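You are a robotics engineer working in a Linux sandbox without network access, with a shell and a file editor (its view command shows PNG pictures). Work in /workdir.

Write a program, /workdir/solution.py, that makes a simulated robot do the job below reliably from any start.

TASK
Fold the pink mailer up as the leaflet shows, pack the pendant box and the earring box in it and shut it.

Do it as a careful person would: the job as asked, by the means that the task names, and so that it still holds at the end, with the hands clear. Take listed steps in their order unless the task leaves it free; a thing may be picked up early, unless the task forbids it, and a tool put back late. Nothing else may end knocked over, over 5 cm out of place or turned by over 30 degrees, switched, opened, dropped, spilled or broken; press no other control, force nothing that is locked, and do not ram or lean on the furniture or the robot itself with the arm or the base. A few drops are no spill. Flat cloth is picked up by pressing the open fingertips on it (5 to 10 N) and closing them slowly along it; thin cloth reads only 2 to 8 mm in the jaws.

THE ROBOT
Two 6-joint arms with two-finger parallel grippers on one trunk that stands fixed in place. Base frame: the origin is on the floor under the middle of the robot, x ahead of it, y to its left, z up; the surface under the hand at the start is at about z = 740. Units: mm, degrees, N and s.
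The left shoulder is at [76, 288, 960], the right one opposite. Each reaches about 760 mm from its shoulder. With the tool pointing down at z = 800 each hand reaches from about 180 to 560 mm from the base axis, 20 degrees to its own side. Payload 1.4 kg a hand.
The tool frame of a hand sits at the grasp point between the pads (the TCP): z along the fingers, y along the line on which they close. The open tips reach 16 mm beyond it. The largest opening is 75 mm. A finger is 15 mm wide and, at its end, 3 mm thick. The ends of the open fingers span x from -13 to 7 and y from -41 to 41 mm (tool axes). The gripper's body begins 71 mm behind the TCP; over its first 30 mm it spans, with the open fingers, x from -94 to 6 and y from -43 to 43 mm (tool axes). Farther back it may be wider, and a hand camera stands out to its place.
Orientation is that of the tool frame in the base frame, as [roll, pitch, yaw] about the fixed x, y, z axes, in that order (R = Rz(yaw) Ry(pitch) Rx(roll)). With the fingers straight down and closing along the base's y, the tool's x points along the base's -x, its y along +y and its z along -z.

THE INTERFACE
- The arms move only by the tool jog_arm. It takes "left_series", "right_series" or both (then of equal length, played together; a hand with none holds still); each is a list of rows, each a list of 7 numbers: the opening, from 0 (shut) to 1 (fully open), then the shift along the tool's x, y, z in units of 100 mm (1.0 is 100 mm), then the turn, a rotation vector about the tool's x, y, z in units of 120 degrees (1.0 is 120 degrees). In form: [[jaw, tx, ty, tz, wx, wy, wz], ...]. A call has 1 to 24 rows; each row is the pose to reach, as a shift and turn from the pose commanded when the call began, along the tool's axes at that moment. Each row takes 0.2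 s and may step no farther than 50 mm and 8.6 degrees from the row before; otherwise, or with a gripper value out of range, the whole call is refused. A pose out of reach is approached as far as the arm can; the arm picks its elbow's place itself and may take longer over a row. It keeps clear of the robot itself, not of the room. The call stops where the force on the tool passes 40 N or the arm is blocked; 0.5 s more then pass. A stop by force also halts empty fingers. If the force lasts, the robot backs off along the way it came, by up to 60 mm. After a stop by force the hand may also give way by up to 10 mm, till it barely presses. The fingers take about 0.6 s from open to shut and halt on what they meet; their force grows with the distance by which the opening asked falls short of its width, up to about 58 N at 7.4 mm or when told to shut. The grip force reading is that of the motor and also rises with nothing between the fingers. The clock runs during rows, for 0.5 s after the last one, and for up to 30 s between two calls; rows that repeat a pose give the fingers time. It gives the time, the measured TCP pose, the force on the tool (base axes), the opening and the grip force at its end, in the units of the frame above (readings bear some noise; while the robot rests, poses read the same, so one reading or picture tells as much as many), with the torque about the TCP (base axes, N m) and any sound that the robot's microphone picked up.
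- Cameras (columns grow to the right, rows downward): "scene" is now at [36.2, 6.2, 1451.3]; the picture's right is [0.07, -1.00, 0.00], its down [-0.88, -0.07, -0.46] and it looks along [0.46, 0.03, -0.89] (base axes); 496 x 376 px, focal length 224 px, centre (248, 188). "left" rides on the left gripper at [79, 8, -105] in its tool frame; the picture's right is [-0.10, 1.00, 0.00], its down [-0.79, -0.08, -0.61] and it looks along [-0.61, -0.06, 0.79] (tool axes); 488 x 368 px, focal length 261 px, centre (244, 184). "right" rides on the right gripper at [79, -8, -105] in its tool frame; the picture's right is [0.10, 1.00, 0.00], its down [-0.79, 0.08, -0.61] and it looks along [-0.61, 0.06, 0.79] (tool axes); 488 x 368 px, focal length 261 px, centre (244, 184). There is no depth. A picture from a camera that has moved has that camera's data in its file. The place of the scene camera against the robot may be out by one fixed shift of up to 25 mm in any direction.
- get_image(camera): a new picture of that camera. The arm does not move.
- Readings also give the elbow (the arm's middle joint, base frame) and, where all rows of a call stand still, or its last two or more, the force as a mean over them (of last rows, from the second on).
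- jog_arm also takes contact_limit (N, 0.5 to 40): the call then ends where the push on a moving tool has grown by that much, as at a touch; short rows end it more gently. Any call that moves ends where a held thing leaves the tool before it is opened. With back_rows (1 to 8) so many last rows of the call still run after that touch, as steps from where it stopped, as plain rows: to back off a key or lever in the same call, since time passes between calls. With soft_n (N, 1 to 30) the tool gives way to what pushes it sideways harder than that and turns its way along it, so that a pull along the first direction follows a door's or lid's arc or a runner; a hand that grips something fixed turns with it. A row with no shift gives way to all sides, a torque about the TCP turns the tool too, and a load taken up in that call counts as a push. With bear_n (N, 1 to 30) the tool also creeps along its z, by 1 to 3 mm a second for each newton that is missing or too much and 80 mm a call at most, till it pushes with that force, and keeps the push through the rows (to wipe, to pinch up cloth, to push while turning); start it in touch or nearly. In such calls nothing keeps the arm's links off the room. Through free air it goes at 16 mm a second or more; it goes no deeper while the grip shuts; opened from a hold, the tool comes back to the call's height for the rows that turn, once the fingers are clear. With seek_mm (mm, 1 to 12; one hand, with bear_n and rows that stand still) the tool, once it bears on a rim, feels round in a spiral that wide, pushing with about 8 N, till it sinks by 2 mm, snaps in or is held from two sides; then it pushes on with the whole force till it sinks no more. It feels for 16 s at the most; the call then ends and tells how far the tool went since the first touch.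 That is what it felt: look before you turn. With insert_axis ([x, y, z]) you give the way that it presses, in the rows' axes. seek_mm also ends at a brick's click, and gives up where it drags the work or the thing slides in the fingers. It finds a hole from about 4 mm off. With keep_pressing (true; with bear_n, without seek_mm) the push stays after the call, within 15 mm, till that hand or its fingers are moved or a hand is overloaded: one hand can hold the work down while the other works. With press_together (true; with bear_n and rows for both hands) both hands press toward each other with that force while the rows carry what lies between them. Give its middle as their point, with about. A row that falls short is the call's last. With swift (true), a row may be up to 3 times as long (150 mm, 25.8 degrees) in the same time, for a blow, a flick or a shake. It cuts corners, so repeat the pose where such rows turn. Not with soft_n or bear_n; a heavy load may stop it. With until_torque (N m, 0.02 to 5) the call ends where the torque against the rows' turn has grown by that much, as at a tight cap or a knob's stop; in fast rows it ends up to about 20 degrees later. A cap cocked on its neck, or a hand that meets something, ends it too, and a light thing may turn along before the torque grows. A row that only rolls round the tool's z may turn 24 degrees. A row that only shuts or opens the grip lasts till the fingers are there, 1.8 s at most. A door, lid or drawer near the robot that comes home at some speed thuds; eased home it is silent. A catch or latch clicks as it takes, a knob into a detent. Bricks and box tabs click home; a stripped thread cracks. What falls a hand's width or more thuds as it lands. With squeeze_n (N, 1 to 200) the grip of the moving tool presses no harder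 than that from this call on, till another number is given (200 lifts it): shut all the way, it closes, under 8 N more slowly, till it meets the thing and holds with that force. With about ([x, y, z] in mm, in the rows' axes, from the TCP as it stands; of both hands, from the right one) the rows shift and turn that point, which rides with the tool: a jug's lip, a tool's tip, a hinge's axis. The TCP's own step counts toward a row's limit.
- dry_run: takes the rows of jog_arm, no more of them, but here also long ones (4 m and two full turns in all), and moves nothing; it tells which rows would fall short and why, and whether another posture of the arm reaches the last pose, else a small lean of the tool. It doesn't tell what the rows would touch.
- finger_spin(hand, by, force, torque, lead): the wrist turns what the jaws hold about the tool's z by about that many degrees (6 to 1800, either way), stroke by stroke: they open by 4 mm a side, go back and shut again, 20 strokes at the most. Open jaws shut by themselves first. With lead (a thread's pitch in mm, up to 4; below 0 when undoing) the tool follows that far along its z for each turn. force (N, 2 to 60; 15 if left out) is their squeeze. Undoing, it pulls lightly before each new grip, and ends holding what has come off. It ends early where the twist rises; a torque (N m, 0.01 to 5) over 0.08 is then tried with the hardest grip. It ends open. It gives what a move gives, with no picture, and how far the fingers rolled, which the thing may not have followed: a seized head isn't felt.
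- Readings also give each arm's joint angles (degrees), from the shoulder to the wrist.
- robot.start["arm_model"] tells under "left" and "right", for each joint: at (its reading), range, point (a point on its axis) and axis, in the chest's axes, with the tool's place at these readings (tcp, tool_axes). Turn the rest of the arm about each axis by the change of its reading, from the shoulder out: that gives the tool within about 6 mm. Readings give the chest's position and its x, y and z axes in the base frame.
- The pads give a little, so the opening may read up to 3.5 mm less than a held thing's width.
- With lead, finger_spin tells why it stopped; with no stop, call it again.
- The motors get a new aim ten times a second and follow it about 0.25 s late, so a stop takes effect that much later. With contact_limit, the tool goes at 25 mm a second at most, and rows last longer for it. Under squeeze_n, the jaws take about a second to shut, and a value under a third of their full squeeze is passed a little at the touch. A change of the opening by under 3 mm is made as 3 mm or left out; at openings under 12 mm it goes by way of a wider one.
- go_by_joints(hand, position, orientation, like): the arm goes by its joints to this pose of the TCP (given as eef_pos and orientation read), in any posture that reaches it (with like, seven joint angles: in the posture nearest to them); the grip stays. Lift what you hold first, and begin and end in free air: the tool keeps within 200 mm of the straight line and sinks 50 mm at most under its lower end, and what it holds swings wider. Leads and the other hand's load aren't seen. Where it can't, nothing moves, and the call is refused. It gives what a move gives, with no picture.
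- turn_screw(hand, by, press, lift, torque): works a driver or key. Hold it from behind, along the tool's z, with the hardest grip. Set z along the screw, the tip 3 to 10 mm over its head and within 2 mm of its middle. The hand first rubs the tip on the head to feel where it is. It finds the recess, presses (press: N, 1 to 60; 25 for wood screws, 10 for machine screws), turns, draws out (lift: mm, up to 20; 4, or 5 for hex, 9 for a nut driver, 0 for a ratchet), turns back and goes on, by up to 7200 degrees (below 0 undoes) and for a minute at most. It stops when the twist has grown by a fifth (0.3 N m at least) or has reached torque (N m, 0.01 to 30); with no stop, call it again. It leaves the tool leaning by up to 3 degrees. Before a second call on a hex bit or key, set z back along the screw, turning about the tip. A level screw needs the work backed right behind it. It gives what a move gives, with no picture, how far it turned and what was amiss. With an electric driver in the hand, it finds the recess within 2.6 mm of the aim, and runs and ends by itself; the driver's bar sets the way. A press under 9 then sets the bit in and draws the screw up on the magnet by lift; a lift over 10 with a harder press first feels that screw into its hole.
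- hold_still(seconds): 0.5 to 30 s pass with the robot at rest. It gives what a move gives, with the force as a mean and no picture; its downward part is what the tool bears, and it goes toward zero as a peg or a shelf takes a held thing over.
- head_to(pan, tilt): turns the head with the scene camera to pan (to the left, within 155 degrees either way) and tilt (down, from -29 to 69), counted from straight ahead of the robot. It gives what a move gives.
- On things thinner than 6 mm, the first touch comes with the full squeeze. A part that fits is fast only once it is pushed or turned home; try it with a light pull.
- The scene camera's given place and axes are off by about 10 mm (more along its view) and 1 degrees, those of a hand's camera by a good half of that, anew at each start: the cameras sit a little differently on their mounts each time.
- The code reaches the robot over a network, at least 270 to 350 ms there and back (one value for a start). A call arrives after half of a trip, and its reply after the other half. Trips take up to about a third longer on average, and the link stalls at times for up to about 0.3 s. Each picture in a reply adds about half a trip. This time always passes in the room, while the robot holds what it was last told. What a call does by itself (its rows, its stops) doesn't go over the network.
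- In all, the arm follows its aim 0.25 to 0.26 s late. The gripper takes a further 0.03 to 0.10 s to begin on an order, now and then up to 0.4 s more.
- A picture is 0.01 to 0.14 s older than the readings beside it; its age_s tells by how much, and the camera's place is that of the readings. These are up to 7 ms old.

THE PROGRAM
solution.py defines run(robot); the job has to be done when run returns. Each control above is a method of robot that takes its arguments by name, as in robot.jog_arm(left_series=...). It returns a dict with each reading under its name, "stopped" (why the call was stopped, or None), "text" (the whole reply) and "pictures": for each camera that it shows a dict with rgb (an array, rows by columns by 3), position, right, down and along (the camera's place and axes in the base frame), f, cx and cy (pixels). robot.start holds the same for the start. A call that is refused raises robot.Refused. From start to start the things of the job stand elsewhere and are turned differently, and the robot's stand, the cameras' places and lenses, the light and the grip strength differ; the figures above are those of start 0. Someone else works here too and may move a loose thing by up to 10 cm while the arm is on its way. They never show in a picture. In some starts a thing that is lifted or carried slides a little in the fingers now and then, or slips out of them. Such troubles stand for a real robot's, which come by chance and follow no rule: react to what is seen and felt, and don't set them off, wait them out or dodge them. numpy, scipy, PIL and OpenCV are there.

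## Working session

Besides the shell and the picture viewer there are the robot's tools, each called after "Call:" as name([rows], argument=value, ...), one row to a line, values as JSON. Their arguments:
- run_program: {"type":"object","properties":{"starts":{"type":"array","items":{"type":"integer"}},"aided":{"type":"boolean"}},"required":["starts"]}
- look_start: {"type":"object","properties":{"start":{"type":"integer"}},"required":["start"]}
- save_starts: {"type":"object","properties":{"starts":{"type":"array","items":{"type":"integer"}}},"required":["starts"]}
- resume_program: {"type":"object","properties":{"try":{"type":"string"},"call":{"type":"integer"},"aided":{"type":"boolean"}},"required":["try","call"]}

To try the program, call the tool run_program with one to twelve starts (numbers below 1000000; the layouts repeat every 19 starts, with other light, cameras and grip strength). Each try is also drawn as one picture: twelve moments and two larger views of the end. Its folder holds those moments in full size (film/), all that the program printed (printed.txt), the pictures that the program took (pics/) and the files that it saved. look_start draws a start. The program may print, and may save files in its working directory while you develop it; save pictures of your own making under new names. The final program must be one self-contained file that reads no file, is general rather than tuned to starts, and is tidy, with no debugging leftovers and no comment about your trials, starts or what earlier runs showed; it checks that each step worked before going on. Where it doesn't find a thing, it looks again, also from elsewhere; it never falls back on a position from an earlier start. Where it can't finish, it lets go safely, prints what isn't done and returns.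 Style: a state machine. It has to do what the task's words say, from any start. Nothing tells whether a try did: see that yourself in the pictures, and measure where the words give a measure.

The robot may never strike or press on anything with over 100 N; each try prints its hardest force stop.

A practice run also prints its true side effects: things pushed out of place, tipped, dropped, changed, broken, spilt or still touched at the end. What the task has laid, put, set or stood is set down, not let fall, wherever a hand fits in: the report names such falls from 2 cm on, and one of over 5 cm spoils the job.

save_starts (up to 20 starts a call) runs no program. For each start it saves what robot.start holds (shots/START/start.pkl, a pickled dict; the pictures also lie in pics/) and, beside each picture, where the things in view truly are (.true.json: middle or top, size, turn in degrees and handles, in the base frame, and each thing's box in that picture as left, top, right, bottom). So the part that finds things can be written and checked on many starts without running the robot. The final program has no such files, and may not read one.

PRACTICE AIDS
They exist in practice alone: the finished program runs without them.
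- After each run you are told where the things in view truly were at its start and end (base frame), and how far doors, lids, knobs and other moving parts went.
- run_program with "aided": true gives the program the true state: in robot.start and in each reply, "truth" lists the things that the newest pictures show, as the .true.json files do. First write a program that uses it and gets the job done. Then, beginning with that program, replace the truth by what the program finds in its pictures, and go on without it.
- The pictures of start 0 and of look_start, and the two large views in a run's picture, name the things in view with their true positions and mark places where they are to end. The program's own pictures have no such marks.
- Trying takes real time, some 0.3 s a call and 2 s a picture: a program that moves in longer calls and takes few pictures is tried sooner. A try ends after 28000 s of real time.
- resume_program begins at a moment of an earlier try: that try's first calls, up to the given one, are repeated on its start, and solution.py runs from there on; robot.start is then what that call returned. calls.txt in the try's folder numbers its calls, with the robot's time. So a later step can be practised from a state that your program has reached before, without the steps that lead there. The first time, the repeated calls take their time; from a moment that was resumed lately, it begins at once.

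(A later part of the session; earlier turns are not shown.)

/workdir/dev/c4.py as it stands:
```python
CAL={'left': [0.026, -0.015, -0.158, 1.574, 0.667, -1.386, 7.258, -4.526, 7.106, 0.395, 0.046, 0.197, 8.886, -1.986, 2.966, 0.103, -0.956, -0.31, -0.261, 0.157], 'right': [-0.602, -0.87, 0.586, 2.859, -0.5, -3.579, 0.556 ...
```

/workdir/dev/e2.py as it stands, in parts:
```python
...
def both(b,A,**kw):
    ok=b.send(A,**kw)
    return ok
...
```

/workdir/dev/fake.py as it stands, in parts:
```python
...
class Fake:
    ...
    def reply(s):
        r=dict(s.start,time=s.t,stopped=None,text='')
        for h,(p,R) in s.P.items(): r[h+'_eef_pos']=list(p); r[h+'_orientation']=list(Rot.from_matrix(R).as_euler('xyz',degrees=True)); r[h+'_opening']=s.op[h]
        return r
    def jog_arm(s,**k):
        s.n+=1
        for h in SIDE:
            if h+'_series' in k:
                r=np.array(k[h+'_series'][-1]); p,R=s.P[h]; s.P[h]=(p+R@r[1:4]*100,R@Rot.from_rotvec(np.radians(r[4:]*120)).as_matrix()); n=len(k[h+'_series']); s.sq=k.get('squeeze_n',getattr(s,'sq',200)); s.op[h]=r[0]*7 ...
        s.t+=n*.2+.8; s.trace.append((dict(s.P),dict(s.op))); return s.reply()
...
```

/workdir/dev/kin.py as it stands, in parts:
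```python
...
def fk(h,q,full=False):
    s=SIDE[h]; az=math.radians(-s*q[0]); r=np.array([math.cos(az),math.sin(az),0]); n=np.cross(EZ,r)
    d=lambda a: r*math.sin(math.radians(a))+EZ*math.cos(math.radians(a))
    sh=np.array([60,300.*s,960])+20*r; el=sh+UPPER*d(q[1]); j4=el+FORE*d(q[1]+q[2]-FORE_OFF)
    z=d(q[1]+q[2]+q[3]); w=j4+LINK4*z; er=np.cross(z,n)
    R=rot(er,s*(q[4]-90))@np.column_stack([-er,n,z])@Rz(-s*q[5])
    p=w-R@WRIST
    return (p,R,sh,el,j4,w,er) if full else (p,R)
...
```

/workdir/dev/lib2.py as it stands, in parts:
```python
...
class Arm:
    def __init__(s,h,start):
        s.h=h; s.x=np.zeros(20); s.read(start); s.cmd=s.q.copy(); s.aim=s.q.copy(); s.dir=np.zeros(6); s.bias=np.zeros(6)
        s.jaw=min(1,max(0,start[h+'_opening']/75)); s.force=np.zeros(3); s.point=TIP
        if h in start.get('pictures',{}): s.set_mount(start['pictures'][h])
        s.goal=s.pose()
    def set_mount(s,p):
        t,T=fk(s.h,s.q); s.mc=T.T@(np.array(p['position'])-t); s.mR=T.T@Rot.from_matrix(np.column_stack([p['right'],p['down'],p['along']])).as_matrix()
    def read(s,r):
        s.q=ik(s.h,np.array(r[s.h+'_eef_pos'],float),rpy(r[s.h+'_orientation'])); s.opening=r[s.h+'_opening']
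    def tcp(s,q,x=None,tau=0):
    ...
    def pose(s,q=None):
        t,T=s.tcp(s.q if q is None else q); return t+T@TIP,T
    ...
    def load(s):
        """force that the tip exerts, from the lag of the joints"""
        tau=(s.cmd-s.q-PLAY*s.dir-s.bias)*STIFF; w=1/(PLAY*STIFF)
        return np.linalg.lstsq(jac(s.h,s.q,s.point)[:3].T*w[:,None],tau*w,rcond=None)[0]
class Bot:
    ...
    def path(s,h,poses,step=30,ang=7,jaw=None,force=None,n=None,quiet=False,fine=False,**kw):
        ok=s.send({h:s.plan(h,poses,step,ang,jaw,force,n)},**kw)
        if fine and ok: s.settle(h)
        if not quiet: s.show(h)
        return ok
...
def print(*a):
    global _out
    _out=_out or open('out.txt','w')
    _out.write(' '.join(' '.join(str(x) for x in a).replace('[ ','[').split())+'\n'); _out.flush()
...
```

```bash
mkdir -p /workdir/src && cd /workdir && cat > src/a_geom.py <<'E'
"""Folds the pink mailer, packs the pendant box and the earring box in it, and shuts it.

Units are mm, degrees and N. "World" is the robot's base frame. The mailer's own frame has its
origin on the table under the middle of the base, X toward the lid, Y to the left and Z up.
"""
import itertools
from dataclasses import dataclass, field, replace

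import cv2
import numpy as np
from scipy.ndimage import gaussian_filter1d
from scipy.optimize import least_squares
from scipy.spatial.transform import Rotation

TABLE = 740.0
EX, EY, EZ = np.eye(3)
SIDE = {"left": 1, "right": -1}
OTHER = {"left": "right", "right": "left"}


class Trouble(Exception):
    """A step did not go as planned; the state machine looks again and decides anew."""


# ---------------------------------------------------------------- geometry

def sin(deg):
    return np.sin(np.radians(deg))


def cos(deg):
    return np.cos(np.radians(deg))


def atan2(y, x):
    return np.degrees(np.arctan2(y, x))


def wrap(deg):
    return (deg + 180) % 360 - 180


def norm(v):
    return np.linalg.norm(v, axis=-1)


def dot(a, b):
    return np.sum(a * b, axis=-1)


def vec(x, y, z):
    return np.stack(np.broadcast_arrays(x, y, z), axis=-1).astype(float)


def turn(rotvec):
    return Rotation.from_rotvec(np.array(rotvec, float), degrees=True).as_matrix()


def rotvec(matrix):
    return Rotation.from_matrix(matrix).as_rotvec(degrees=True)


def heading(deg):
    return vec(cos(deg), sin(deg), 0)


def tool(camera, lean=0, toward=0):
    """Orientation of a hand that points down with its camera on the side `camera` (an azimuth),
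    after its wrist has leant over by `lean` toward the azimuth `toward`."""
    return turn(lean * heading(toward + 90)) @ turn((camera - 180) * EZ) @ np.diag([-1.0, 1, -1])


def line(a, b, step):
    a, b = np.asarray(a, float), np.asarray(b, float)
    return np.linspace(a, b, int(norm(b - a) / step) + 2)


def sheet(corner, along, across, step):
    """Points that cover a parallelogram."""
    return (line(corner, corner + along, step)[:, None] + line(0 * across, across, step)).reshape(-1, 3)


def balls(points, radius=0.0):
    return np.c_[points, np.full(len(points), radius)]


E
cat > src/b_arm.py <<'E'
# ---------------------------------------------------------------- the arms

JOINT_LOW = np.array([-148.0, -88, 22, -88, 2, -118])
JOINT_HIGH = np.array([173.0, 118, 175, 88, 178, 118])
UPPER_ARM, FOREARM, ELBOW_BEND, WRIST_LINK = 264.0, 252.24, 13.755, 73.95
WRIST = np.array([-44.0, 0, -166.3])             # wrist centre in the tool frame
TIP = np.array([-2.0, 0, 16])                    # midway between the fingertips, in the tool frame
OPEN = 75.0
STIFFNESS = np.radians([80, 80, 80, 10, 10, 10])  # N m per degree of lag
PLAY = np.array([.15, .42, .35, .28, .25, .28])  # lag that friction leaves in each joint
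FLEX = np.array([.07, .07, .07, .8, .8, .8])     # degrees per N m that the motors do not read
LINK_MASS = np.array([1.3, .9, .45, .4, .55])
PIVOT = np.array([400.0, 0, TABLE])


class Chain:
    """Nominal forward kinematics of an arm, for one posture or an array of them."""

    def __init__(self, hand, q):
        s = SIDE[hand]
        q = np.moveaxis(np.asarray(q, float), -1, 0)
        out = heading(-s * q[0])
        across = np.cross(EZ, out)

        def link(angle):
            return out * sin(angle)[..., None] + EZ * cos(angle)[..., None]

        self.root = np.array([60, 300.0 * s, 960]) + 0 * out
        self.shoulder = self.root + 20 * out
        self.elbow = self.shoulder + UPPER_ARM * link(q[1])
        self.knuckle = self.elbow + FOREARM * link(q[1] + q[2] - ELBOW_BEND)
        last = link(q[1] + q[2] + q[3])
        self.wrist = self.knuckle + WRIST_LINK * last
        self.swing = np.cross(last, across)
        swing, roll = (s * (q[4] - 90))[..., None], (-s * q[5])[..., None]
        y, z = across * cos(swing) - last * sin(swing), last * cos(swing) + across * sin(swing)
        self.axes = np.stack([y * sin(roll) - self.swing * cos(roll), y * cos(roll) + self.swing * sin(roll), z], -1)
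        self.tcp = self.wrist - self.axes @ WRIST
        self.joint_axes = np.stack([-s * EZ + 0 * out, across, across, across, s * self.swing, -s * z], -2)
        self.joint_places = np.stack([self.root, self.shoulder, self.elbow, self.knuckle, self.wrist, self.wrist], -2)

    def torques(self, point, force):
        """Joint torques with which `point` pushes with `force`."""
        lever = (point[..., None, :] - self.joint_places) / 1000
        return dot(np.cross(self.joint_axes, lever), np.asarray(force, float)[..., None, :])

    def weight(self):
        """Joint torques that the arm's own weight exerts."""
        z = self.axes[..., 2]
        centres = [(self.shoulder + self.elbow) / 2, (self.elbow + self.knuckle) / 2, (self.knuckle + self.wrist) / 2,
                   self.wrist + 30 * z, self.wrist + 90 * z + 10 * self.axes[..., 0]]
        return sum(self.torques(c, -9.81 * m * EZ) * (np.arange(6) <= k + 1)
                   for k, (c, m) in enumerate(zip(centres, LINK_MASS)))


def inverse(hand, tcp, axes):
    """Nominal joint angles for TCP poses. Out of reach, the elbow comes out below its range."""
    s = SIDE[hand]
    wrist = tcp + axes @ WRIST - [60, 300.0 * s, 960]
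    azimuth = atan2(wrist[..., 1], wrist[..., 0])
    out = heading(azimuth)
    across, z = np.cross(EZ, out), axes[..., 2]
    last = z - across * dot(z, across)[..., None]
    last = last / norm(last)[..., None]
    swing = atan2(dot(z, across), dot(z, last))
    y = across * cos(swing)[..., None] - last * sin(swing)[..., None]
    roll = atan2(dot(axes[..., 0], y), dot(axes[..., 1], y))
    knuckle = wrist - WRIST_LINK * last - 20 * out
    a, b = dot(knuckle, out), knuckle[..., 2]
    c = (a * a + b * b - UPPER_ARM ** 2 - FOREARM ** 2) / (2 * UPPER_ARM * FOREARM)
    bend = np.degrees(np.arccos(np.clip(c, -1, 1))) - 100 * np.maximum(c - 1, 0)
    shoulder = atan2(a, b) - atan2(FOREARM * sin(bend), UPPER_ARM + FOREARM * cos(bend))
    elbow = bend + ELBOW_BEND
    pitch = wrap(atan2(dot(last, out), last[..., 2]) - shoulder - elbow)
    return np.stack([-s * azimuth, shoulder, elbow, pitch, 90 + s * swing, -s * roll], -1)


def joint_margin(q):
    return np.minimum(q - JOINT_LOW, JOINT_HIGH - q).min(-1)


def hand_distance(points, opening):
    """Distances of points, given in the tool frame, from the fingers and from the rest of the hand."""
    x, y, z = points[..., 0], np.abs(points[..., 1]), points[..., 2]
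    depth, gap = 16 - z, y - opening / 2
    fingers = np.maximum.reduce([-depth, depth - 90, x - 6, (-6.5 - depth - x) * .707, -gap,
                                 (gap - 1.5 - .29 * depth) * .96])
    body = np.maximum.reduce([z + 71, -101 - z, x - 6, -94 - x, y - np.maximum(45, opening / 2 + 27)])
    neck = np.maximum.reduce([z + 101, -190 - z, np.hypot(x + 44, y) - 32])
    camera = np.sqrt((x - np.clip(x, -14, 81)) ** 2 + y ** 2 + (z + 108) ** 2) - 5 - 18 * (x > 55)
    return fingers, np.minimum.reduce([body, neck, camera])


def hand_balls(opening):
    """Balls that outline a hand, in the tool frame."""
    points = [sheet(vec(-94, -max(45, opening / 2 + 27), z), 100 * EX, 2 * max(45, opening / 2 + 27) * EY, 25)
              for z in (-71, -101)]
    for s, depth in itertools.product((1, -1), (0, 20, 40, 60, 85)):
        y = s * (opening / 2 + 1.5 + .29 * depth)
        points.append(line([5.5, y, 16 - depth], [-6.5 - depth, y, 16 - depth], 25))
    return np.r_[balls(np.concatenate(points)), [[81, 0, -108, 23], [30, 0, -108, 6], [-44, 0, -130, 32]]]


def link_balls(chain):
    """Balls that outline an arm from its shoulder to its wrist."""
    places = [chain.wrist, chain.wrist - 55 * chain.swing, chain.knuckle]
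    places += [chain.knuckle + (chain.elbow - chain.knuckle) * t for t in (.2, .4, .6, .8, 1)]
    places += [chain.elbow + (chain.shoulder - chain.elbow) * t for t in (.25, .5)]
    places = np.stack(places, -2)
    return np.concatenate([places, np.full(places.shape[:-1] + (1,), 38.0)], -1)


class Arm:
    """One arm: what its motors read, what it was last told, and how its true pose differs.

    `errors` holds the joints' offsets (0:6), the shift and turn of the camera on its mount (6:12),
    those of the whole arm (12:18), and how much more than FLEX the big and small joints sag (18:20).
    """

    def __init__(self, hand, start):
        self.hand, self.errors = hand, np.zeros(20)
        self.read(start)
        chain, picture = Chain(hand, self.q), start["pictures"][hand]
        axes = Rotation.from_matrix(np.column_stack([picture[k] for k in ("right", "down", "along")])).as_matrix()
        self.mount = chain.axes.T @ (picture["position"] - chain.tcp), chain.axes.T @ axes
        self.jaw, self.drift = min(self.opening, OPEN), np.zeros(6)
        self.halt()

    def read(self, reply):
        axes = Rotation.from_euler("xyz", reply[self.hand + "_orientation"], degrees=True).as_matrix()
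        self.q = inverse(self.hand, np.array(reply[self.hand + "_eef_pos"], float), axes)
        self.opening = reply[self.hand + "_opening"]

    def halt(self):
        """After a stop, the robot's command is where the arm stands."""
        self.command, self.target = self.q.copy(), self.q.copy()
        self.trim, self.push = np.zeros(6), np.zeros(6)

    def sag(self, q, errors):
        return errors[:6] + FLEX * (1 + np.repeat(errors[18:], 3)) * Chain(self.hand, q).weight()

    def frame(self, q, errors=None):
        """True place and axes of the tool at the readings q."""
        errors = self.errors if errors is None else errors
        chain, tilt = Chain(self.hand, q + self.sag(q, errors)), turn(errors[15:18])
        return PIVOT + (chain.tcp - PIVOT) @ tilt.T + errors[12:15], tilt @ chain.axes

    def tip(self, q=None):
        tcp, axes = self.frame(self.q if q is None else q)
        return tcp + axes @ TIP, axes

    def camera(self, q, errors=None):
        errors = self.errors if errors is None else errors
        tcp, axes = self.frame(q, errors)
        return tcp + axes @ (self.mount[0] + errors[6:9]), axes @ turn(errors[9:12]) @ self.mount[1]

    def posture(self, tip, axes):
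        """The readings at which the fingertips truly have this pose."""
        tilt = turn(self.errors[15:18])
        q = inverse(self.hand, PIVOT + (tip - axes @ TIP - PIVOT - self.errors[12:15]) @ tilt, tilt.T @ axes)
        return q - self.sag(q - self.errors[:6], self.errors)

    def outline(self, q, opening):
        """Balls that outline the hand and the arm in one posture."""
        (tcp, axes), hand = self.frame(q), hand_balls(opening)
        return np.r_[np.c_[tcp + hand[:, :3] @ axes.T, hand[:, 3]], link_balls(Chain(self.hand, q))]

    def clearance(self, postures, opening, obstacles):
        """For each posture, how far the fingers and the rest of the arm keep from the obstacle balls."""
        tcp, axes = self.frame(postures)
        fingers, rest = hand_distance((obstacles[:, :3] - tcp[:, None]) @ axes, np.reshape(opening, (-1, 1)))
        links = link_balls(Chain(self.hand, postures))
        centres = links[..., :3]
        squares = dot(centres, centres)[..., None] - 2 * centres @ obstacles[:, :3].T
        arm = np.sqrt(np.abs(squares.min(1) + dot(obstacles[:, :3], obstacles[:, :3]))) - links[0, 0, 3]
        return (fingers - obstacles[:, 3]).min(1), (np.minimum(rest, arm) - obstacles[:, 3]).min(1)

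    def headroom(self, postures, opening):
        """For each posture, the height above the table of the fingers and of the rest of the arm."""
        (tcp, axes), hand = self.frame(postures), hand_balls(opening)
        heights = tcp[:, 2:] + axes[:, 2] @ hand[:, :3].T - hand[:, 3] - TABLE
        links = link_balls(Chain(self.hand, postures))
        tips = hand[:, 2] > 0
        return heights[:, tips].min(1), np.minimum(heights[:, ~tips].min(1), links[..., 2].min(1) - 38 - TABLE)


E
cat > src/c_mailer.py <<'E'
# ---------------------------------------------------------------- the mailer

CARD = 3.0
HALF_LENGTH, HALF_WIDTH, WALL = 54.0, 88.0, 63.2
EAR_HINGE, WING_HINGE, TOP_HINGE, INNER_HINGE, WALL_END = 84.7, 77.2, 151.0, 158.0, 219.2
LID_HINGE, TUCK_HINGE, TUCK_END = 117.2, 222.3, 281.0


@dataclass
class Panel:
    parent: str          # the panel it hangs on
    hinge: np.ndarray    # a point of its crease on the flat blank
    outward: np.ndarray  # the way it lies from that crease on the flat blank
    outline: np.ndarray  # its corners on the flat blank, anticlockwise

    def __post_init__(self):
        self.hinge, self.outward = vec(*self.hinge, CARD / 2), vec(*self.outward, 0)
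        outline = np.array(self.outline, np.float32)
        self.outline = (outline if cv2.contourArea(outline, True) > 0 else outline[::-1]).astype(float)
        corner, size = outline.min(0), np.ptp(outline, axis=0)
        grid = sheet(vec(*corner, 0), size[0] * EX, size[1] * EY, 14)[:, :2]
        inside = [p for p in grid if cv2.pointPolygonTest(outline, tuple(p), True) > 5]
        rim = [line(a, b, 8)[1:] for a, b in zip(outline, np.roll(outline, -1, 0))]
        points = np.concatenate(rim + [np.reshape(inside, (-1, 2))])
        self.points = vec(*points.T, CARD / 2)


def blank():
    """The panels of the flat mailer; each comes after the one it hangs on."""
    def both_halves(half):
        return half + [(x, -y) for x, y in half[::-1]]

    notch = [(-LID_HINGE + 10.7 * sin(a), 10.7 * cos(a)) for a in (0, 30, 60, 85)]
    rounding = [(259 + 22 * sin(a), 50.8 + 22 * cos(a)) for a in (0, 22.5, 45, 67.5, 90)]
    ear = [(57.4, EAR_HINGE), (115.2, EAR_HINGE), (113.6, 110.3), (99.3, 135), (61, 135), (57.4, 131.3)]
    wing = [(216, WING_HINGE), (197.3, 131.3), (164.3, 131.3), (150, 121.5), (139, 112), (130.5, 102), (125, 93),
            (121.5, 85), (120.3, WING_HINGE)]
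    tab = [(48.4, WALL_END), (38, WALL_END), (38, 222), (19, 222), (19, WALL_END)]
    inner = [(51.4, INNER_HINGE)] + tab + [(-x, y) for x, y in tab[::-1]] + [(-51.4, INNER_HINGE)]
    panels = {
        "base": Panel("", (0, 0), (1, 0), both_halves([(-HALF_LENGTH, HALF_WIDTH), (HALF_LENGTH, HALF_WIDTH)])),
        "front wall": Panel("base", (-HALF_LENGTH, 0), (-1, 0),
                            both_halves([(-HALF_LENGTH, EAR_HINGE), (-LID_HINGE, EAR_HINGE)] + notch)),
        "back wall": Panel("base", (HALF_LENGTH, 0), (1, 0),
                           both_halves([(HALF_LENGTH, EAR_HINGE), (LID_HINGE, EAR_HINGE)])),
        "lid": Panel("back wall", (LID_HINGE, 0), (1, 0),
                     both_halves([(LID_HINGE, WING_HINGE), (TUCK_HINGE, WING_HINGE)])),
        "tuck flap": Panel("lid", (TUCK_HINGE, 0), (1, 0), both_halves([(TUCK_HINGE, 72.8)] + rounding)),
    }
    for side, s in SIDE.items():
        def add(name, parent, hinge, outline):
            panels[f"{side} {name}"] = Panel(parent, (0, s * hinge), (0, s), np.array(outline) * [1, s])

        add("front ear", "front wall", EAR_HINGE, np.array(ear) * [-1, 1])
        add("back ear", "back wall", EAR_HINGE, ear)
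        add("lid wing", "lid", WING_HINGE, wing)
        add("outer wall", "base", HALF_WIDTH,
            [(55.6, HALF_WIDTH), (55.6, TOP_HINGE), (-55.6, TOP_HINGE), (-55.6, HALF_WIDTH)])
        add("wall top", f"{side} outer wall", TOP_HINGE,
            [(55.6, TOP_HINGE), (55.6, INNER_HINGE), (-55.6, INNER_HINGE), (-55.6, TOP_HINGE)])
        add("inner wall", f"{side} wall top", INNER_HINGE, inner)
    return panels


PANELS = blank()
CREASES = [name for name in PANELS if name != "base"]


@dataclass
class Mailer:
    """Where the mailer stands, and how far each of its creases is folded."""
    x: float
    y: float
    yaw: float
    folds: dict = field(default_factory=lambda: dict.fromkeys(CREASES, 0.0))

    @property
    def origin(self):
        return vec(self.x, self.y, TABLE)

    @property
    def axes(self):
        return turn(self.yaw * EZ)

    def world(self, points):
        return self.origin + np.asarray(points, float) @ self.axes.T

    def local(self, points):
        return (points - self.origin) @ self.axes

    def folded(self, folds):
        return replace(self, folds={**self.folds, **folds})

    def frames(self):
        """For each panel, the turn and shift that take it from the flat blank to the mailer's frame."""
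        frames = {"base": (np.eye(3), np.zeros(3))}
        turns = turn([self.folds[name] * np.cross(PANELS[name].outward, EZ) for name in CREASES])
        for name, fold in zip(CREASES, turns):
            panel = PANELS[name]
            axes, shift = frames[panel.parent]
            frames[name] = axes @ fold, shift + axes @ (panel.hinge - fold @ panel.hinge)
        return frames

    def place(self, name, point):
        """Where a point of the flat blank, riding on that panel, is in the mailer's frame."""
        axes, shift = self.frames()[name]
        return shift + np.asarray(point, float) @ axes.T

    def outline(self, names=PANELS):
        frames = self.frames()
        points = [frames[name][1] + PANELS[name].points @ frames[name][0].T for name in names]
        return balls(self.world(np.concatenate(points)), CARD / 2)


E
cat > dev/t1.py <<'E'
import sys; sys.path.insert(0,'/workdir/dev')
import kin as K, numpy as np
exec(''.join(open(f'/workdir/src/{f}.py').read() for f in ('a_geom','b_arm','c_mailer')))
import pickle,time
r=np.random.default_rng(0)
for h in SIDE:
    Q=r.uniform([-60,-20,40,-60,20,-100],[60,60,130,80,160,100],(200,6)); c=Chain(h,Q)
    print(max(abs(K.fk(h,q)[0]-p).max()+abs(K.fk(h,q)[1]-R).max() for q,p,R in zip(Q,c.tcp,c.axes)), np.median(abs(inverse(h,c.tcp,c.axes)-Q).max(1)))
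g={}; exec(open('/workdir/dev/kin.py').read()+open('/workdir/dev/lib2.py').read().split('_out=None')[0],g); exec(open('/workdir/dev/c4.py').read())
st=pickle.load(open('/workdir/shots/4/start.pkl','rb')); a=Arm('left',st); b=g['Arm']('left',st); a.errors=b.x=np.array(CAL['left'])
print(a.tip()[0],b.pose()[0],a.camera(a.q)[0],b.camera()[0],a.posture(*a.tip())-a.q, abs(tool(30,20,70)-g['tool'](30,20,70)).max())
m=Mailer(400,100,0); o=m.outline(); print(len(o)); t=time.time(); a.clearance(np.tile(a.q,(100,1)),75,o); print(time.time()-t)
E
python3 dev/t1.py
```

```text
2.275957200481571e-13 2.842170943040401e-14
2.274846977456946e-13 2.842170943040401e-14
[303.3 393.7 936.2] [303.3 393.7 936.2] [ 218.4  398.2 1051. ] [ 218.4  398.2 1051. ] [-0. -0.  0.  0. -0.  0.] 2.220446049250313e-16
1232
0.039635419845581055
```

```bash
cd /workdir && cat > src/e_motion.py <<'E'
# ---------------------------------------------------------------- moving the arms

ROBOT_PLATE = balls(sheet(vec(100, -430, 880), 62 * EX, 860 * EY, 22), 14)
PARK = {hand: (vec(300, 400 * s, 960), tool(180 + 15 * s)) for hand, s in SIDE.items()}


@dataclass
class Aim:
    """A pose for a hand, in the mailer's frame."""
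    place: np.ndarray          # where the working point is to be
    axes: np.ndarray
    jaw: float = 0.0           # opening in mm
    force: tuple = (0, 0, 0)   # what the working point is to push with
    point: tuple = (0, 0, 0)   # the working point, from midway between the tips, in the tool's axes

    def moved(self, shift, **changes):
        return replace(self, place=np.add(self.place, shift), **changes)

    def drawn_back(self, distance, **changes):
        return self.moved(-distance * self.axes[:, 2], **changes)

    def tip(self, mailer):
        return mailer.world(self.place - self.axes @ self.point), mailer.axes @ self.axes


class Motion:
    """Moves the soft arms: each command leads its target by the friction and the load to be expected."""

    def __init__(self, robot):
        self.robot = robot
        self.arms = {hand: Arm(hand, robot.start) for hand in SIDE}
        self.mailer = None
        self.things = {}

    # -- commands

    def jog(self, series, **options):
        """Plays (joint command, opening) rows of equal number for one hand or both."""
        rows, last = {hand: [] for hand in series}, {hand: self.arms[hand].command for hand in series}
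        for step in zip(*series.values()):
            ends = [Chain(hand, [last[hand], q]) for hand, (q, _) in zip(series, step)]
            parts = 1 + int(max(max(norm(c.tcp[1] - c.tcp[0]) / 45, norm(rotvec(c.axes[0].T @ c.axes[1])) / 8)
                                for c in ends))
            for hand, (q, jaw) in zip(series, step):
                rows[hand] += [(between, jaw) for between in np.linspace(last[hand], q, parts + 1)[1:]]
                last[hand] = q
        for first in range(0, len(rows[hand]), 24):
            arguments = {}
            for hand in rows:
                arm, (commands, jaws) = self.arms[hand], zip(*rows[hand][first:first + 24])
                start, chain = Chain(hand, arm.command), Chain(hand, commands)
                arguments[hand + "_series"] = np.c_[np.clip(np.array(jaws) / OPEN, 0, 1),
                                                    (chain.tcp - start.tcp) @ start.axes / 100,
                                                    rotvec(start.axes.T @ chain.axes) / 120].tolist()
                arm.command, arm.jaw = commands[-1], jaws[-1]
            self.take(self.robot.jog_arm(**arguments, **options))

    def take(self, reply):
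        for arm in self.arms.values():
            arm.read(reply)
        if reply["stopped"] or "short" in reply["text"]:
            for arm in self.arms.values():
                arm.halt()
            raise Trouble(f"an arm stopped: {reply['stopped'] or 'it fell short of its aim'}")

    def lead(self, hand, targets, jaws, pushes):
        arm, rows = self.arms[hand], []
        if (joint_margin(np.array(targets)) < np.minimum(1, joint_margin(arm.target) - .5)).any():
            raise Trouble(f"the {hand} hand cannot reach its aim")
        for q, jaw, push in zip(targets, jaws, pushes):
            arm.drift = np.clip(arm.drift + (q - arm.target) / .1, -1, 1)
            arm.target, arm.push = q, push
            rows.append((q + PLAY * arm.drift + arm.trim + push * (1 / STIFFNESS + FLEX), jaw))
        return rows

    def move(self, step=12, least=1, **aims):
        """Takes one hand or both through their aims in straight lines, `step` mm a row."""
        series = {hand: [] for hand in aims}
        for ends in zip(*aims.values()):
            legs = [(self.arms[hand].tip(self.arms[hand].target), aim.tip(self.mailer))
                    for hand, aim in zip(aims, ends)]
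            count = max(least, *(int(max(norm(b[0] - a[0]), 3 * norm(rotvec(a[1].T @ b[1]))) / step) + 1
                                 for a, b in legs))
            share = np.linspace(0, 1, count + 1)[1:, None]
            for hand, aim, (a, b) in zip(aims, ends, legs):
                arm = self.arms[hand]
                targets = arm.posture(a[0] + share * (b[0] - a[0]), a[1] @ turn(share * rotvec(a[1].T @ b[1])))
                chain = Chain(hand, targets[-1])
                push = chain.torques(chain.tcp + chain.axes @ (TIP + aim.point), self.mailer.axes @ aim.force)
                series[hand] += self.lead(hand, targets, arm.jaw + share[:, 0] * (aim.jaw - arm.jaw),
                                          arm.push + share * (push - arm.push))
                arm.jaw = aim.jaw
        self.jog(series)

    def grip(self, hand, jaw, squeeze=200):
        self.jog({hand: [(self.arms[hand].command, jaw)]}, squeeze_n=squeeze)
        return self.arms[hand].opening

    def settle(self, hand, within=1.2):
        """In free air, trims away what friction has left between the target and the readings."""
        arm = self.arms[hand]
        for _ in range(4):
            if norm(arm.tip()[0] - arm.tip(arm.target)[0]) < within:
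                return
            miss = arm.target - arm.q
            off = np.abs(miss) > .08
            arm.drift = np.where(off, np.clip(arm.drift + 1.2 * np.sign(miss), -1, 1), arm.drift)
            arm.trim = arm.trim + .7 * miss * off
            self.jog({hand: self.lead(hand, [arm.target], [arm.jaw], [arm.push])})

    def where(self, hand, point=(0, 0, 0)):
        """Where a working point of the hand has got to, in the mailer's frame."""
        tip, axes = self.arms[hand].tip()
        return self.mailer.local(tip + axes @ point)

    # -- free moves

    def posture(self, hand, aim):
        return self.arms[hand].posture(*aim.tip(self.mailer))

    def obstacles(self, hand):
        other = self.arms[OTHER[hand]]
        around = [ROBOT_PLATE, other.outline(other.q, other.jaw) + [0, 0, 0, 15], *self.things.values()]
        return np.concatenate(around + ([self.mailer.outline()] if self.mailer else []))

    def room(self, hand, postures, jaw, obstacles):
        arm = self.arms[hand]
        return np.min([*arm.clearance(postures, jaw, obstacles), *arm.headroom(postures, jaw)], axis=0)

    def route(self, hand, goal, jaw):
        """Postures between which the arm can go straight by its joints without touching anything."""
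        arm, obstacles = self.arms[hand], self.obstacles(hand)
        ends = np.array([arm.target, goal])
        at_ends = self.room(hand, ends, jaw, obstacles)
        chance = np.random.default_rng(0)

        def free(a, b):
            postures = np.linspace(a, b, int(np.abs(b - a).max() / 2.5) + 3)
            tips = arm.tip(postures)[0]
            needed = np.minimum(18, (at_ends[:, None] - 2 + .2 * norm(tips - arm.tip(ends)[0][:, None])).min(0))
            return all((self.room(hand, postures[k::4], jaw, obstacles) >= needed[k::4]).all() for k in (2, 0, 1))

        def ways_out(q):
            tip, axes = arm.tip(q)
            shifts = [-b * axes[:, 2] + u * EZ for b, u in ((0, 60), (70, 0), (50, 70), (0, 140), (130, 40), (80, 160))]
            postures = arm.posture(tip + np.array(shifts), axes)
            return [[]] + [[p] for p in postures[joint_margin(postures) > 3] if free(q, p)]

        if free(*ends):
            return [goal]
        park = arm.posture(*PARK[hand])
        pairs = sorted(itertools.product(enumerate(ways_out(ends[0])), enumerate(ways_out(goal))),
                       key=lambda pair: pair[0][0] + pair[1][0])
        for attempt in range(150):
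            middle = [[], [park]][attempt] if attempt < 2 else [
                (ends.mean(0) + park) / 2 + chance.normal(size=6) * [20, 15, 20, 20, 25, 25]]
            if middle and joint_margin(middle[0]) < 3:
                continue
            for (_, out), (_, into) in pairs if attempt < 2 else [pairs[chance.integers(len(pairs))]]:
                chain = [(out or [ends[0]])[0], *middle, (into or [goal])[0]]
                if all(free(a, b) for a, b in zip(chain, chain[1:])):
                    return out + middle + into + [goal]
        raise Trouble(f"the {hand} hand finds no free way")

    def swing(self, hand, goal, jaw):
        """Takes an arm through free air to a posture."""
        arm = self.arms[hand]
        if joint_margin(goal) < 1:
            raise Trouble(f"the {hand} hand cannot reach its aim")
        targets, last = [], arm.target
        for q in self.route(hand, goal, max(jaw, arm.jaw)):
            share = np.linspace(0, 1, int(np.abs(q - last).max() / 5) + 3)[1:, None]
            targets += list(last + (q - last) * (share + share ** 2 * (3 - 2 * share)) / 2)
            last = q
        arm.trim = np.zeros(6)
        self.jog({hand: self.lead(hand, targets, np.linspace(arm.jaw, jaw, len(targets)), np.zeros((len(targets), 6)))})

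    def travel(self, hand, aim):
        self.swing(hand, self.posture(hand, aim), aim.jaw)

    def park(self, hand):
        self.swing(hand, self.arms[hand].posture(*PARK[hand]), self.arms[hand].jaw)


E
cat > dev/design.py <<'E'
import sys,pickle,os
SRC=lambda *f:''.join(open(f'/workdir/src/{k}.py').read() for k in f)
exec(SRC('a_geom','b_arm','c_mailer','e_motion'))
np.set_printoptions(precision=1,suppress=True,linewidth=200)
class R0: start=pickle.load(open('/workdir/shots/4/start.pkl','rb'))
B=Motion(R0); L,Rr='left','right'
def put(h,aim):
    a=B.arms[h]; a.q=a.target=B.posture(h,aim) if aim else a.posture(*PARK[h]); a.jaw=aim.jaw if aim else 0
def rate(h,stroke,touch=()):
    """stroke: [(Aim,folds)]; returns joint margin, table(rest), fingers vs touched, fingers vs others, rest vs mailer, other arm, plate"""
    a=B.arms[h]; o=B.arms[OTHER[h]]; Q=np.array([B.posture(h,s[0]) for s in stroke]); J=np.array([s[0].jaw for s in stroke]); out=[]
    oo=o.outline(o.q,o.jaw)
    for q,(aim,f) in zip(Q,stroke):
        m=B.mailer.folded(f); t=a.clearance(q[None],aim.jaw,m.outline(touch)) if touch else [[99],[99]]; u=a.clearance(q[None],aim.jaw,m.outline([n for n in PANELS if n not in touch and (aim.place[2]>8 or m.outline([n])[:,2].max()>746)] or ['base']))
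        out.append([joint_margin(q),a.headroom(q[None],aim.jaw)[1][0],t[0][0],u[0][0],min(t[1][0],u[1][0]),min(a.clearance(q[None],aim.jaw,oo))[0],min(a.clearance(q[None],aim.jaw,ROBOT_PLATE))[0]])
    return np.array(out)
def search(h,make,grid,touch=(),top=8,need=(12,15,-2,5,12,45,20)):
    res=[]
    for g in itertools.product(*grid):
        st=make(*g)
        if joint_margin(np.array([B.posture(h,s[0]) for s in st])).min()<2: continue
        r=rate(h,st,touch).min(0); res.append((np.minimum(r-need,0).sum()+.02*np.minimum(r-need,15).sum(),g,r))
    res.sort(key=lambda x:-x[0]); print(len(res),'feasible: joint table touch fing rest other plate')
    for s,g,r in res[:top]: print('  ',g,np.round(r).astype(int))
def draw(views,size=420):
    """views: list of (mailer, {hand:(q,jaw)})"""
    cols=[]
    for m,arms in views:
        polys=[]; F=m.frames()
        for n,p in PANELS.items():
            for tri in [p.outline]: polys.append((m.world(F[n][1]+vec(*tri.T,1.5)@F[n][0].T),(200,160,240)))
        for h,(q,j) in arms.items():
            t,T=B.arms[h].frame(q); col=(90,160,90) if h==L else (170,110,60)
            for s in (1,-1):
                V=np.array([[x,s*(j/2+k*(1.5+.29*d)),16-d] for d in (0,87) for x in (6,-6.5-d) for k in (0,1)]); polys.append((t+V@T.T,col))
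            w=max(45,j/2+27); polys.append((t+np.array(list(itertools.product((6,-94),(-w,w),(-71,-101))))@T.T,col))
            polys.append((t+np.array(list(itertools.product((66,96),(-15,15),(-93,-123))))@T.T,col))
            polys.append((t+np.array(list(itertools.product((-74,-14),(-28,28),(-101,-190))))@T.T,col))
        ims=[]
        for e1,e2 in (((0,-1,0),(-1,0,0)),((0,-1,0),(0,0,-1)),((1,0,0),(0,0,-1))):
            e1,e2=np.array(e1,float),np.array(e2,float); im=np.full((size if e2[0] else size*5//8,size,3),255,'u1'); c=m.origin+(0 if e2[0] else 50*EZ)
            for P,col in sorted(polys,key=lambda p:-(p[0]@np.cross(e1,e2)).mean()):
                u=np.round(np.c_[(P-c)@e1,(P-c)@e2]*size/560+size/2).astype('i4')
                if col[2]!=240: u=cv2.convexHull(u)
                ov=im.copy(); cv2.fillPoly(ov,[u],col); im=cv2.addWeighted(ov,.5,im,.5,0); cv2.polylines(im,[u],True,tuple(v//2 for v in col))
            ims.append(im)
        cols.append(np.vstack(ims))
    cv2.imwrite('/workdir/v/a.png',np.hstack(cols))
def now(): return {h:(a.q,a.jaw) for h,a in B.arms.items()}
def show(h,stroke): draw([(B.mailer.folded(f),{**now(),h:(B.posture(h,a),a.jaw)}) for a,f in stroke])
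E
cat > dev/d1.py <<'E'
from design import *
for cx in (300,380):
    B.mailer=Mailer(cx,240,0); put(L,None); put(Rr,None); print('cx',cx)
    for h,s in SIDE.items():
        for nm,p in (('end',(0,s*222,0)),('wing',(180,s*134,0)),('ear',(-80,s*138,0))):
            if nm=='ear': B.mailer.x=410
            print(h,nm,[(k,c,int(joint_margin(B.posture(h,Aim(np.array(p),turn(-k*EY)@tool(c,12,90*s)))))) for k in (0,15,30) for c in (180,0)])
            B.mailer.x=cx
B.mailer=Mailer(300,240,0)
print('B1 holder')
search(L,lambda c,l,t:[(Aim(vec(-20,20,3),tool(c,l,t),60),{'back wall':a}) for a in (0,95)],[(90,270),(10,20,30),(90,270)])
put(L,Aim(vec(-20,20,3),tool(90,20,90),60))
def mk(c,l,t):
    R=tool(c,l,t); return [(Aim(B.mailer.folded({'back wall':a}).place('back wall',(180,-112,-2)),R,20,point=(0,-10*np.sign(R[2,1]),0)),{'back wall':a,'right lid wing':30*cos(a)}) for a in (0,30,60,90)]
search(Rr,mk,[(180,),(45,50,55),(270,260,280)],['right lid wing'])
show(Rr,mk(180,50,270))
E
cd dev; python3 d1.py
```

```text
cx 300
left end [(0, 180, 50), (0, 0, -16), (15, 180, 48), (15, 0, -7), (30, 180, 36), (30, 0, 0)]
left wing [(0, 180, 32), (0, 0, -45), (15, 180, 59), (15, 0, -43), (30, 180, 61), (30, 0, -42)]
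left ear [(0, 180, 55), (0, 0, -34), (15, 180, 41), (15, 0, -29), (30, 180, 27), (30, 0, -24)]
right end [(0, 180, 61), (0, 0, -6), (15, 180, 58), (15, 0, -3), (30, 180, 47), (30, 0, -2)]
right wing [(0, 180, -45), (0, 0, -17), (15, 180, 7), (15, 0, -16), (30, 180, 43), (30, 0, -17)]
right ear [(0, 180, 47), (0, 0, -3), (15, 180, 64), (15, 0, -1), (30, 180, 66), (30, 0, -1)]
cx 380
left end [(0, 180, 41), (0, 0, -25), (15, 180, 61), (15, 0, -20), (30, 180, 50), (30, 0, -16)]
left wing [(0, 180, -25), (0, 0, -47), (15, 180, 38), (15, 0, -46), (30, 180, 66), (30, 0, -46)]
left ear [(0, 180, 55), (0, 0, -34), (15, 180, 41), (15, 0, -29), (30, 180, 27), (30, 0, -24)]
right end [(0, 180, 49), (0, 0, -16), (15, 180, 70), (15, 0, -13), (30, 180, 61), (30, 0, -14)]
right wing [(0, 180, -103), (0, 0, -42), (15, 180, -55), (15, 0, -22), (30, 180, -12), (30, 0, -23)]
right ear [(0, 180, 47), (0, 0, -3), (15, 180, 64), (15, 0, -1), (30, 180, 66), (30, 0, -1)]
B1 holder
11 feasible: joint table touch fing rest other plate
   (90, 10, 270) [ 36  18  99   1   5 238  29]
   (270, 10, 90) [ 28  18  99   1   5 524  23]
   (90, 10, 90) [ 29  21  99   1   4 192  30]
   (270, 10, 270) [ 20  21  99   1   4 440  31]
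   (90, 20, 270) [ 41  13  99   0   5 339  28]
   (90, 20, 90) [ 28  19  99   1   3 280  29]
   (270, 20, 90) [ 31  13  99   1   5 543  19]
   (90, 30, 90) [ 24  17  99   0   3 393  27]
6 feasible: joint table touch fing rest other plate
   (180, 45, 260) [39  6 -4 14 50 55 77]
   (180, 45, 270) [21  7 -5 14 51 61 60]
   (180, 50, 270) [29  5 -5 17 54 60 64]
   (180, 50, 260) [45  4 -5 16 55 58 78]
   (180, 55, 270) [34  3 -5 17 56 60 66]
   (180, 55, 260) [50  2 -4 17 56 58 73]
```

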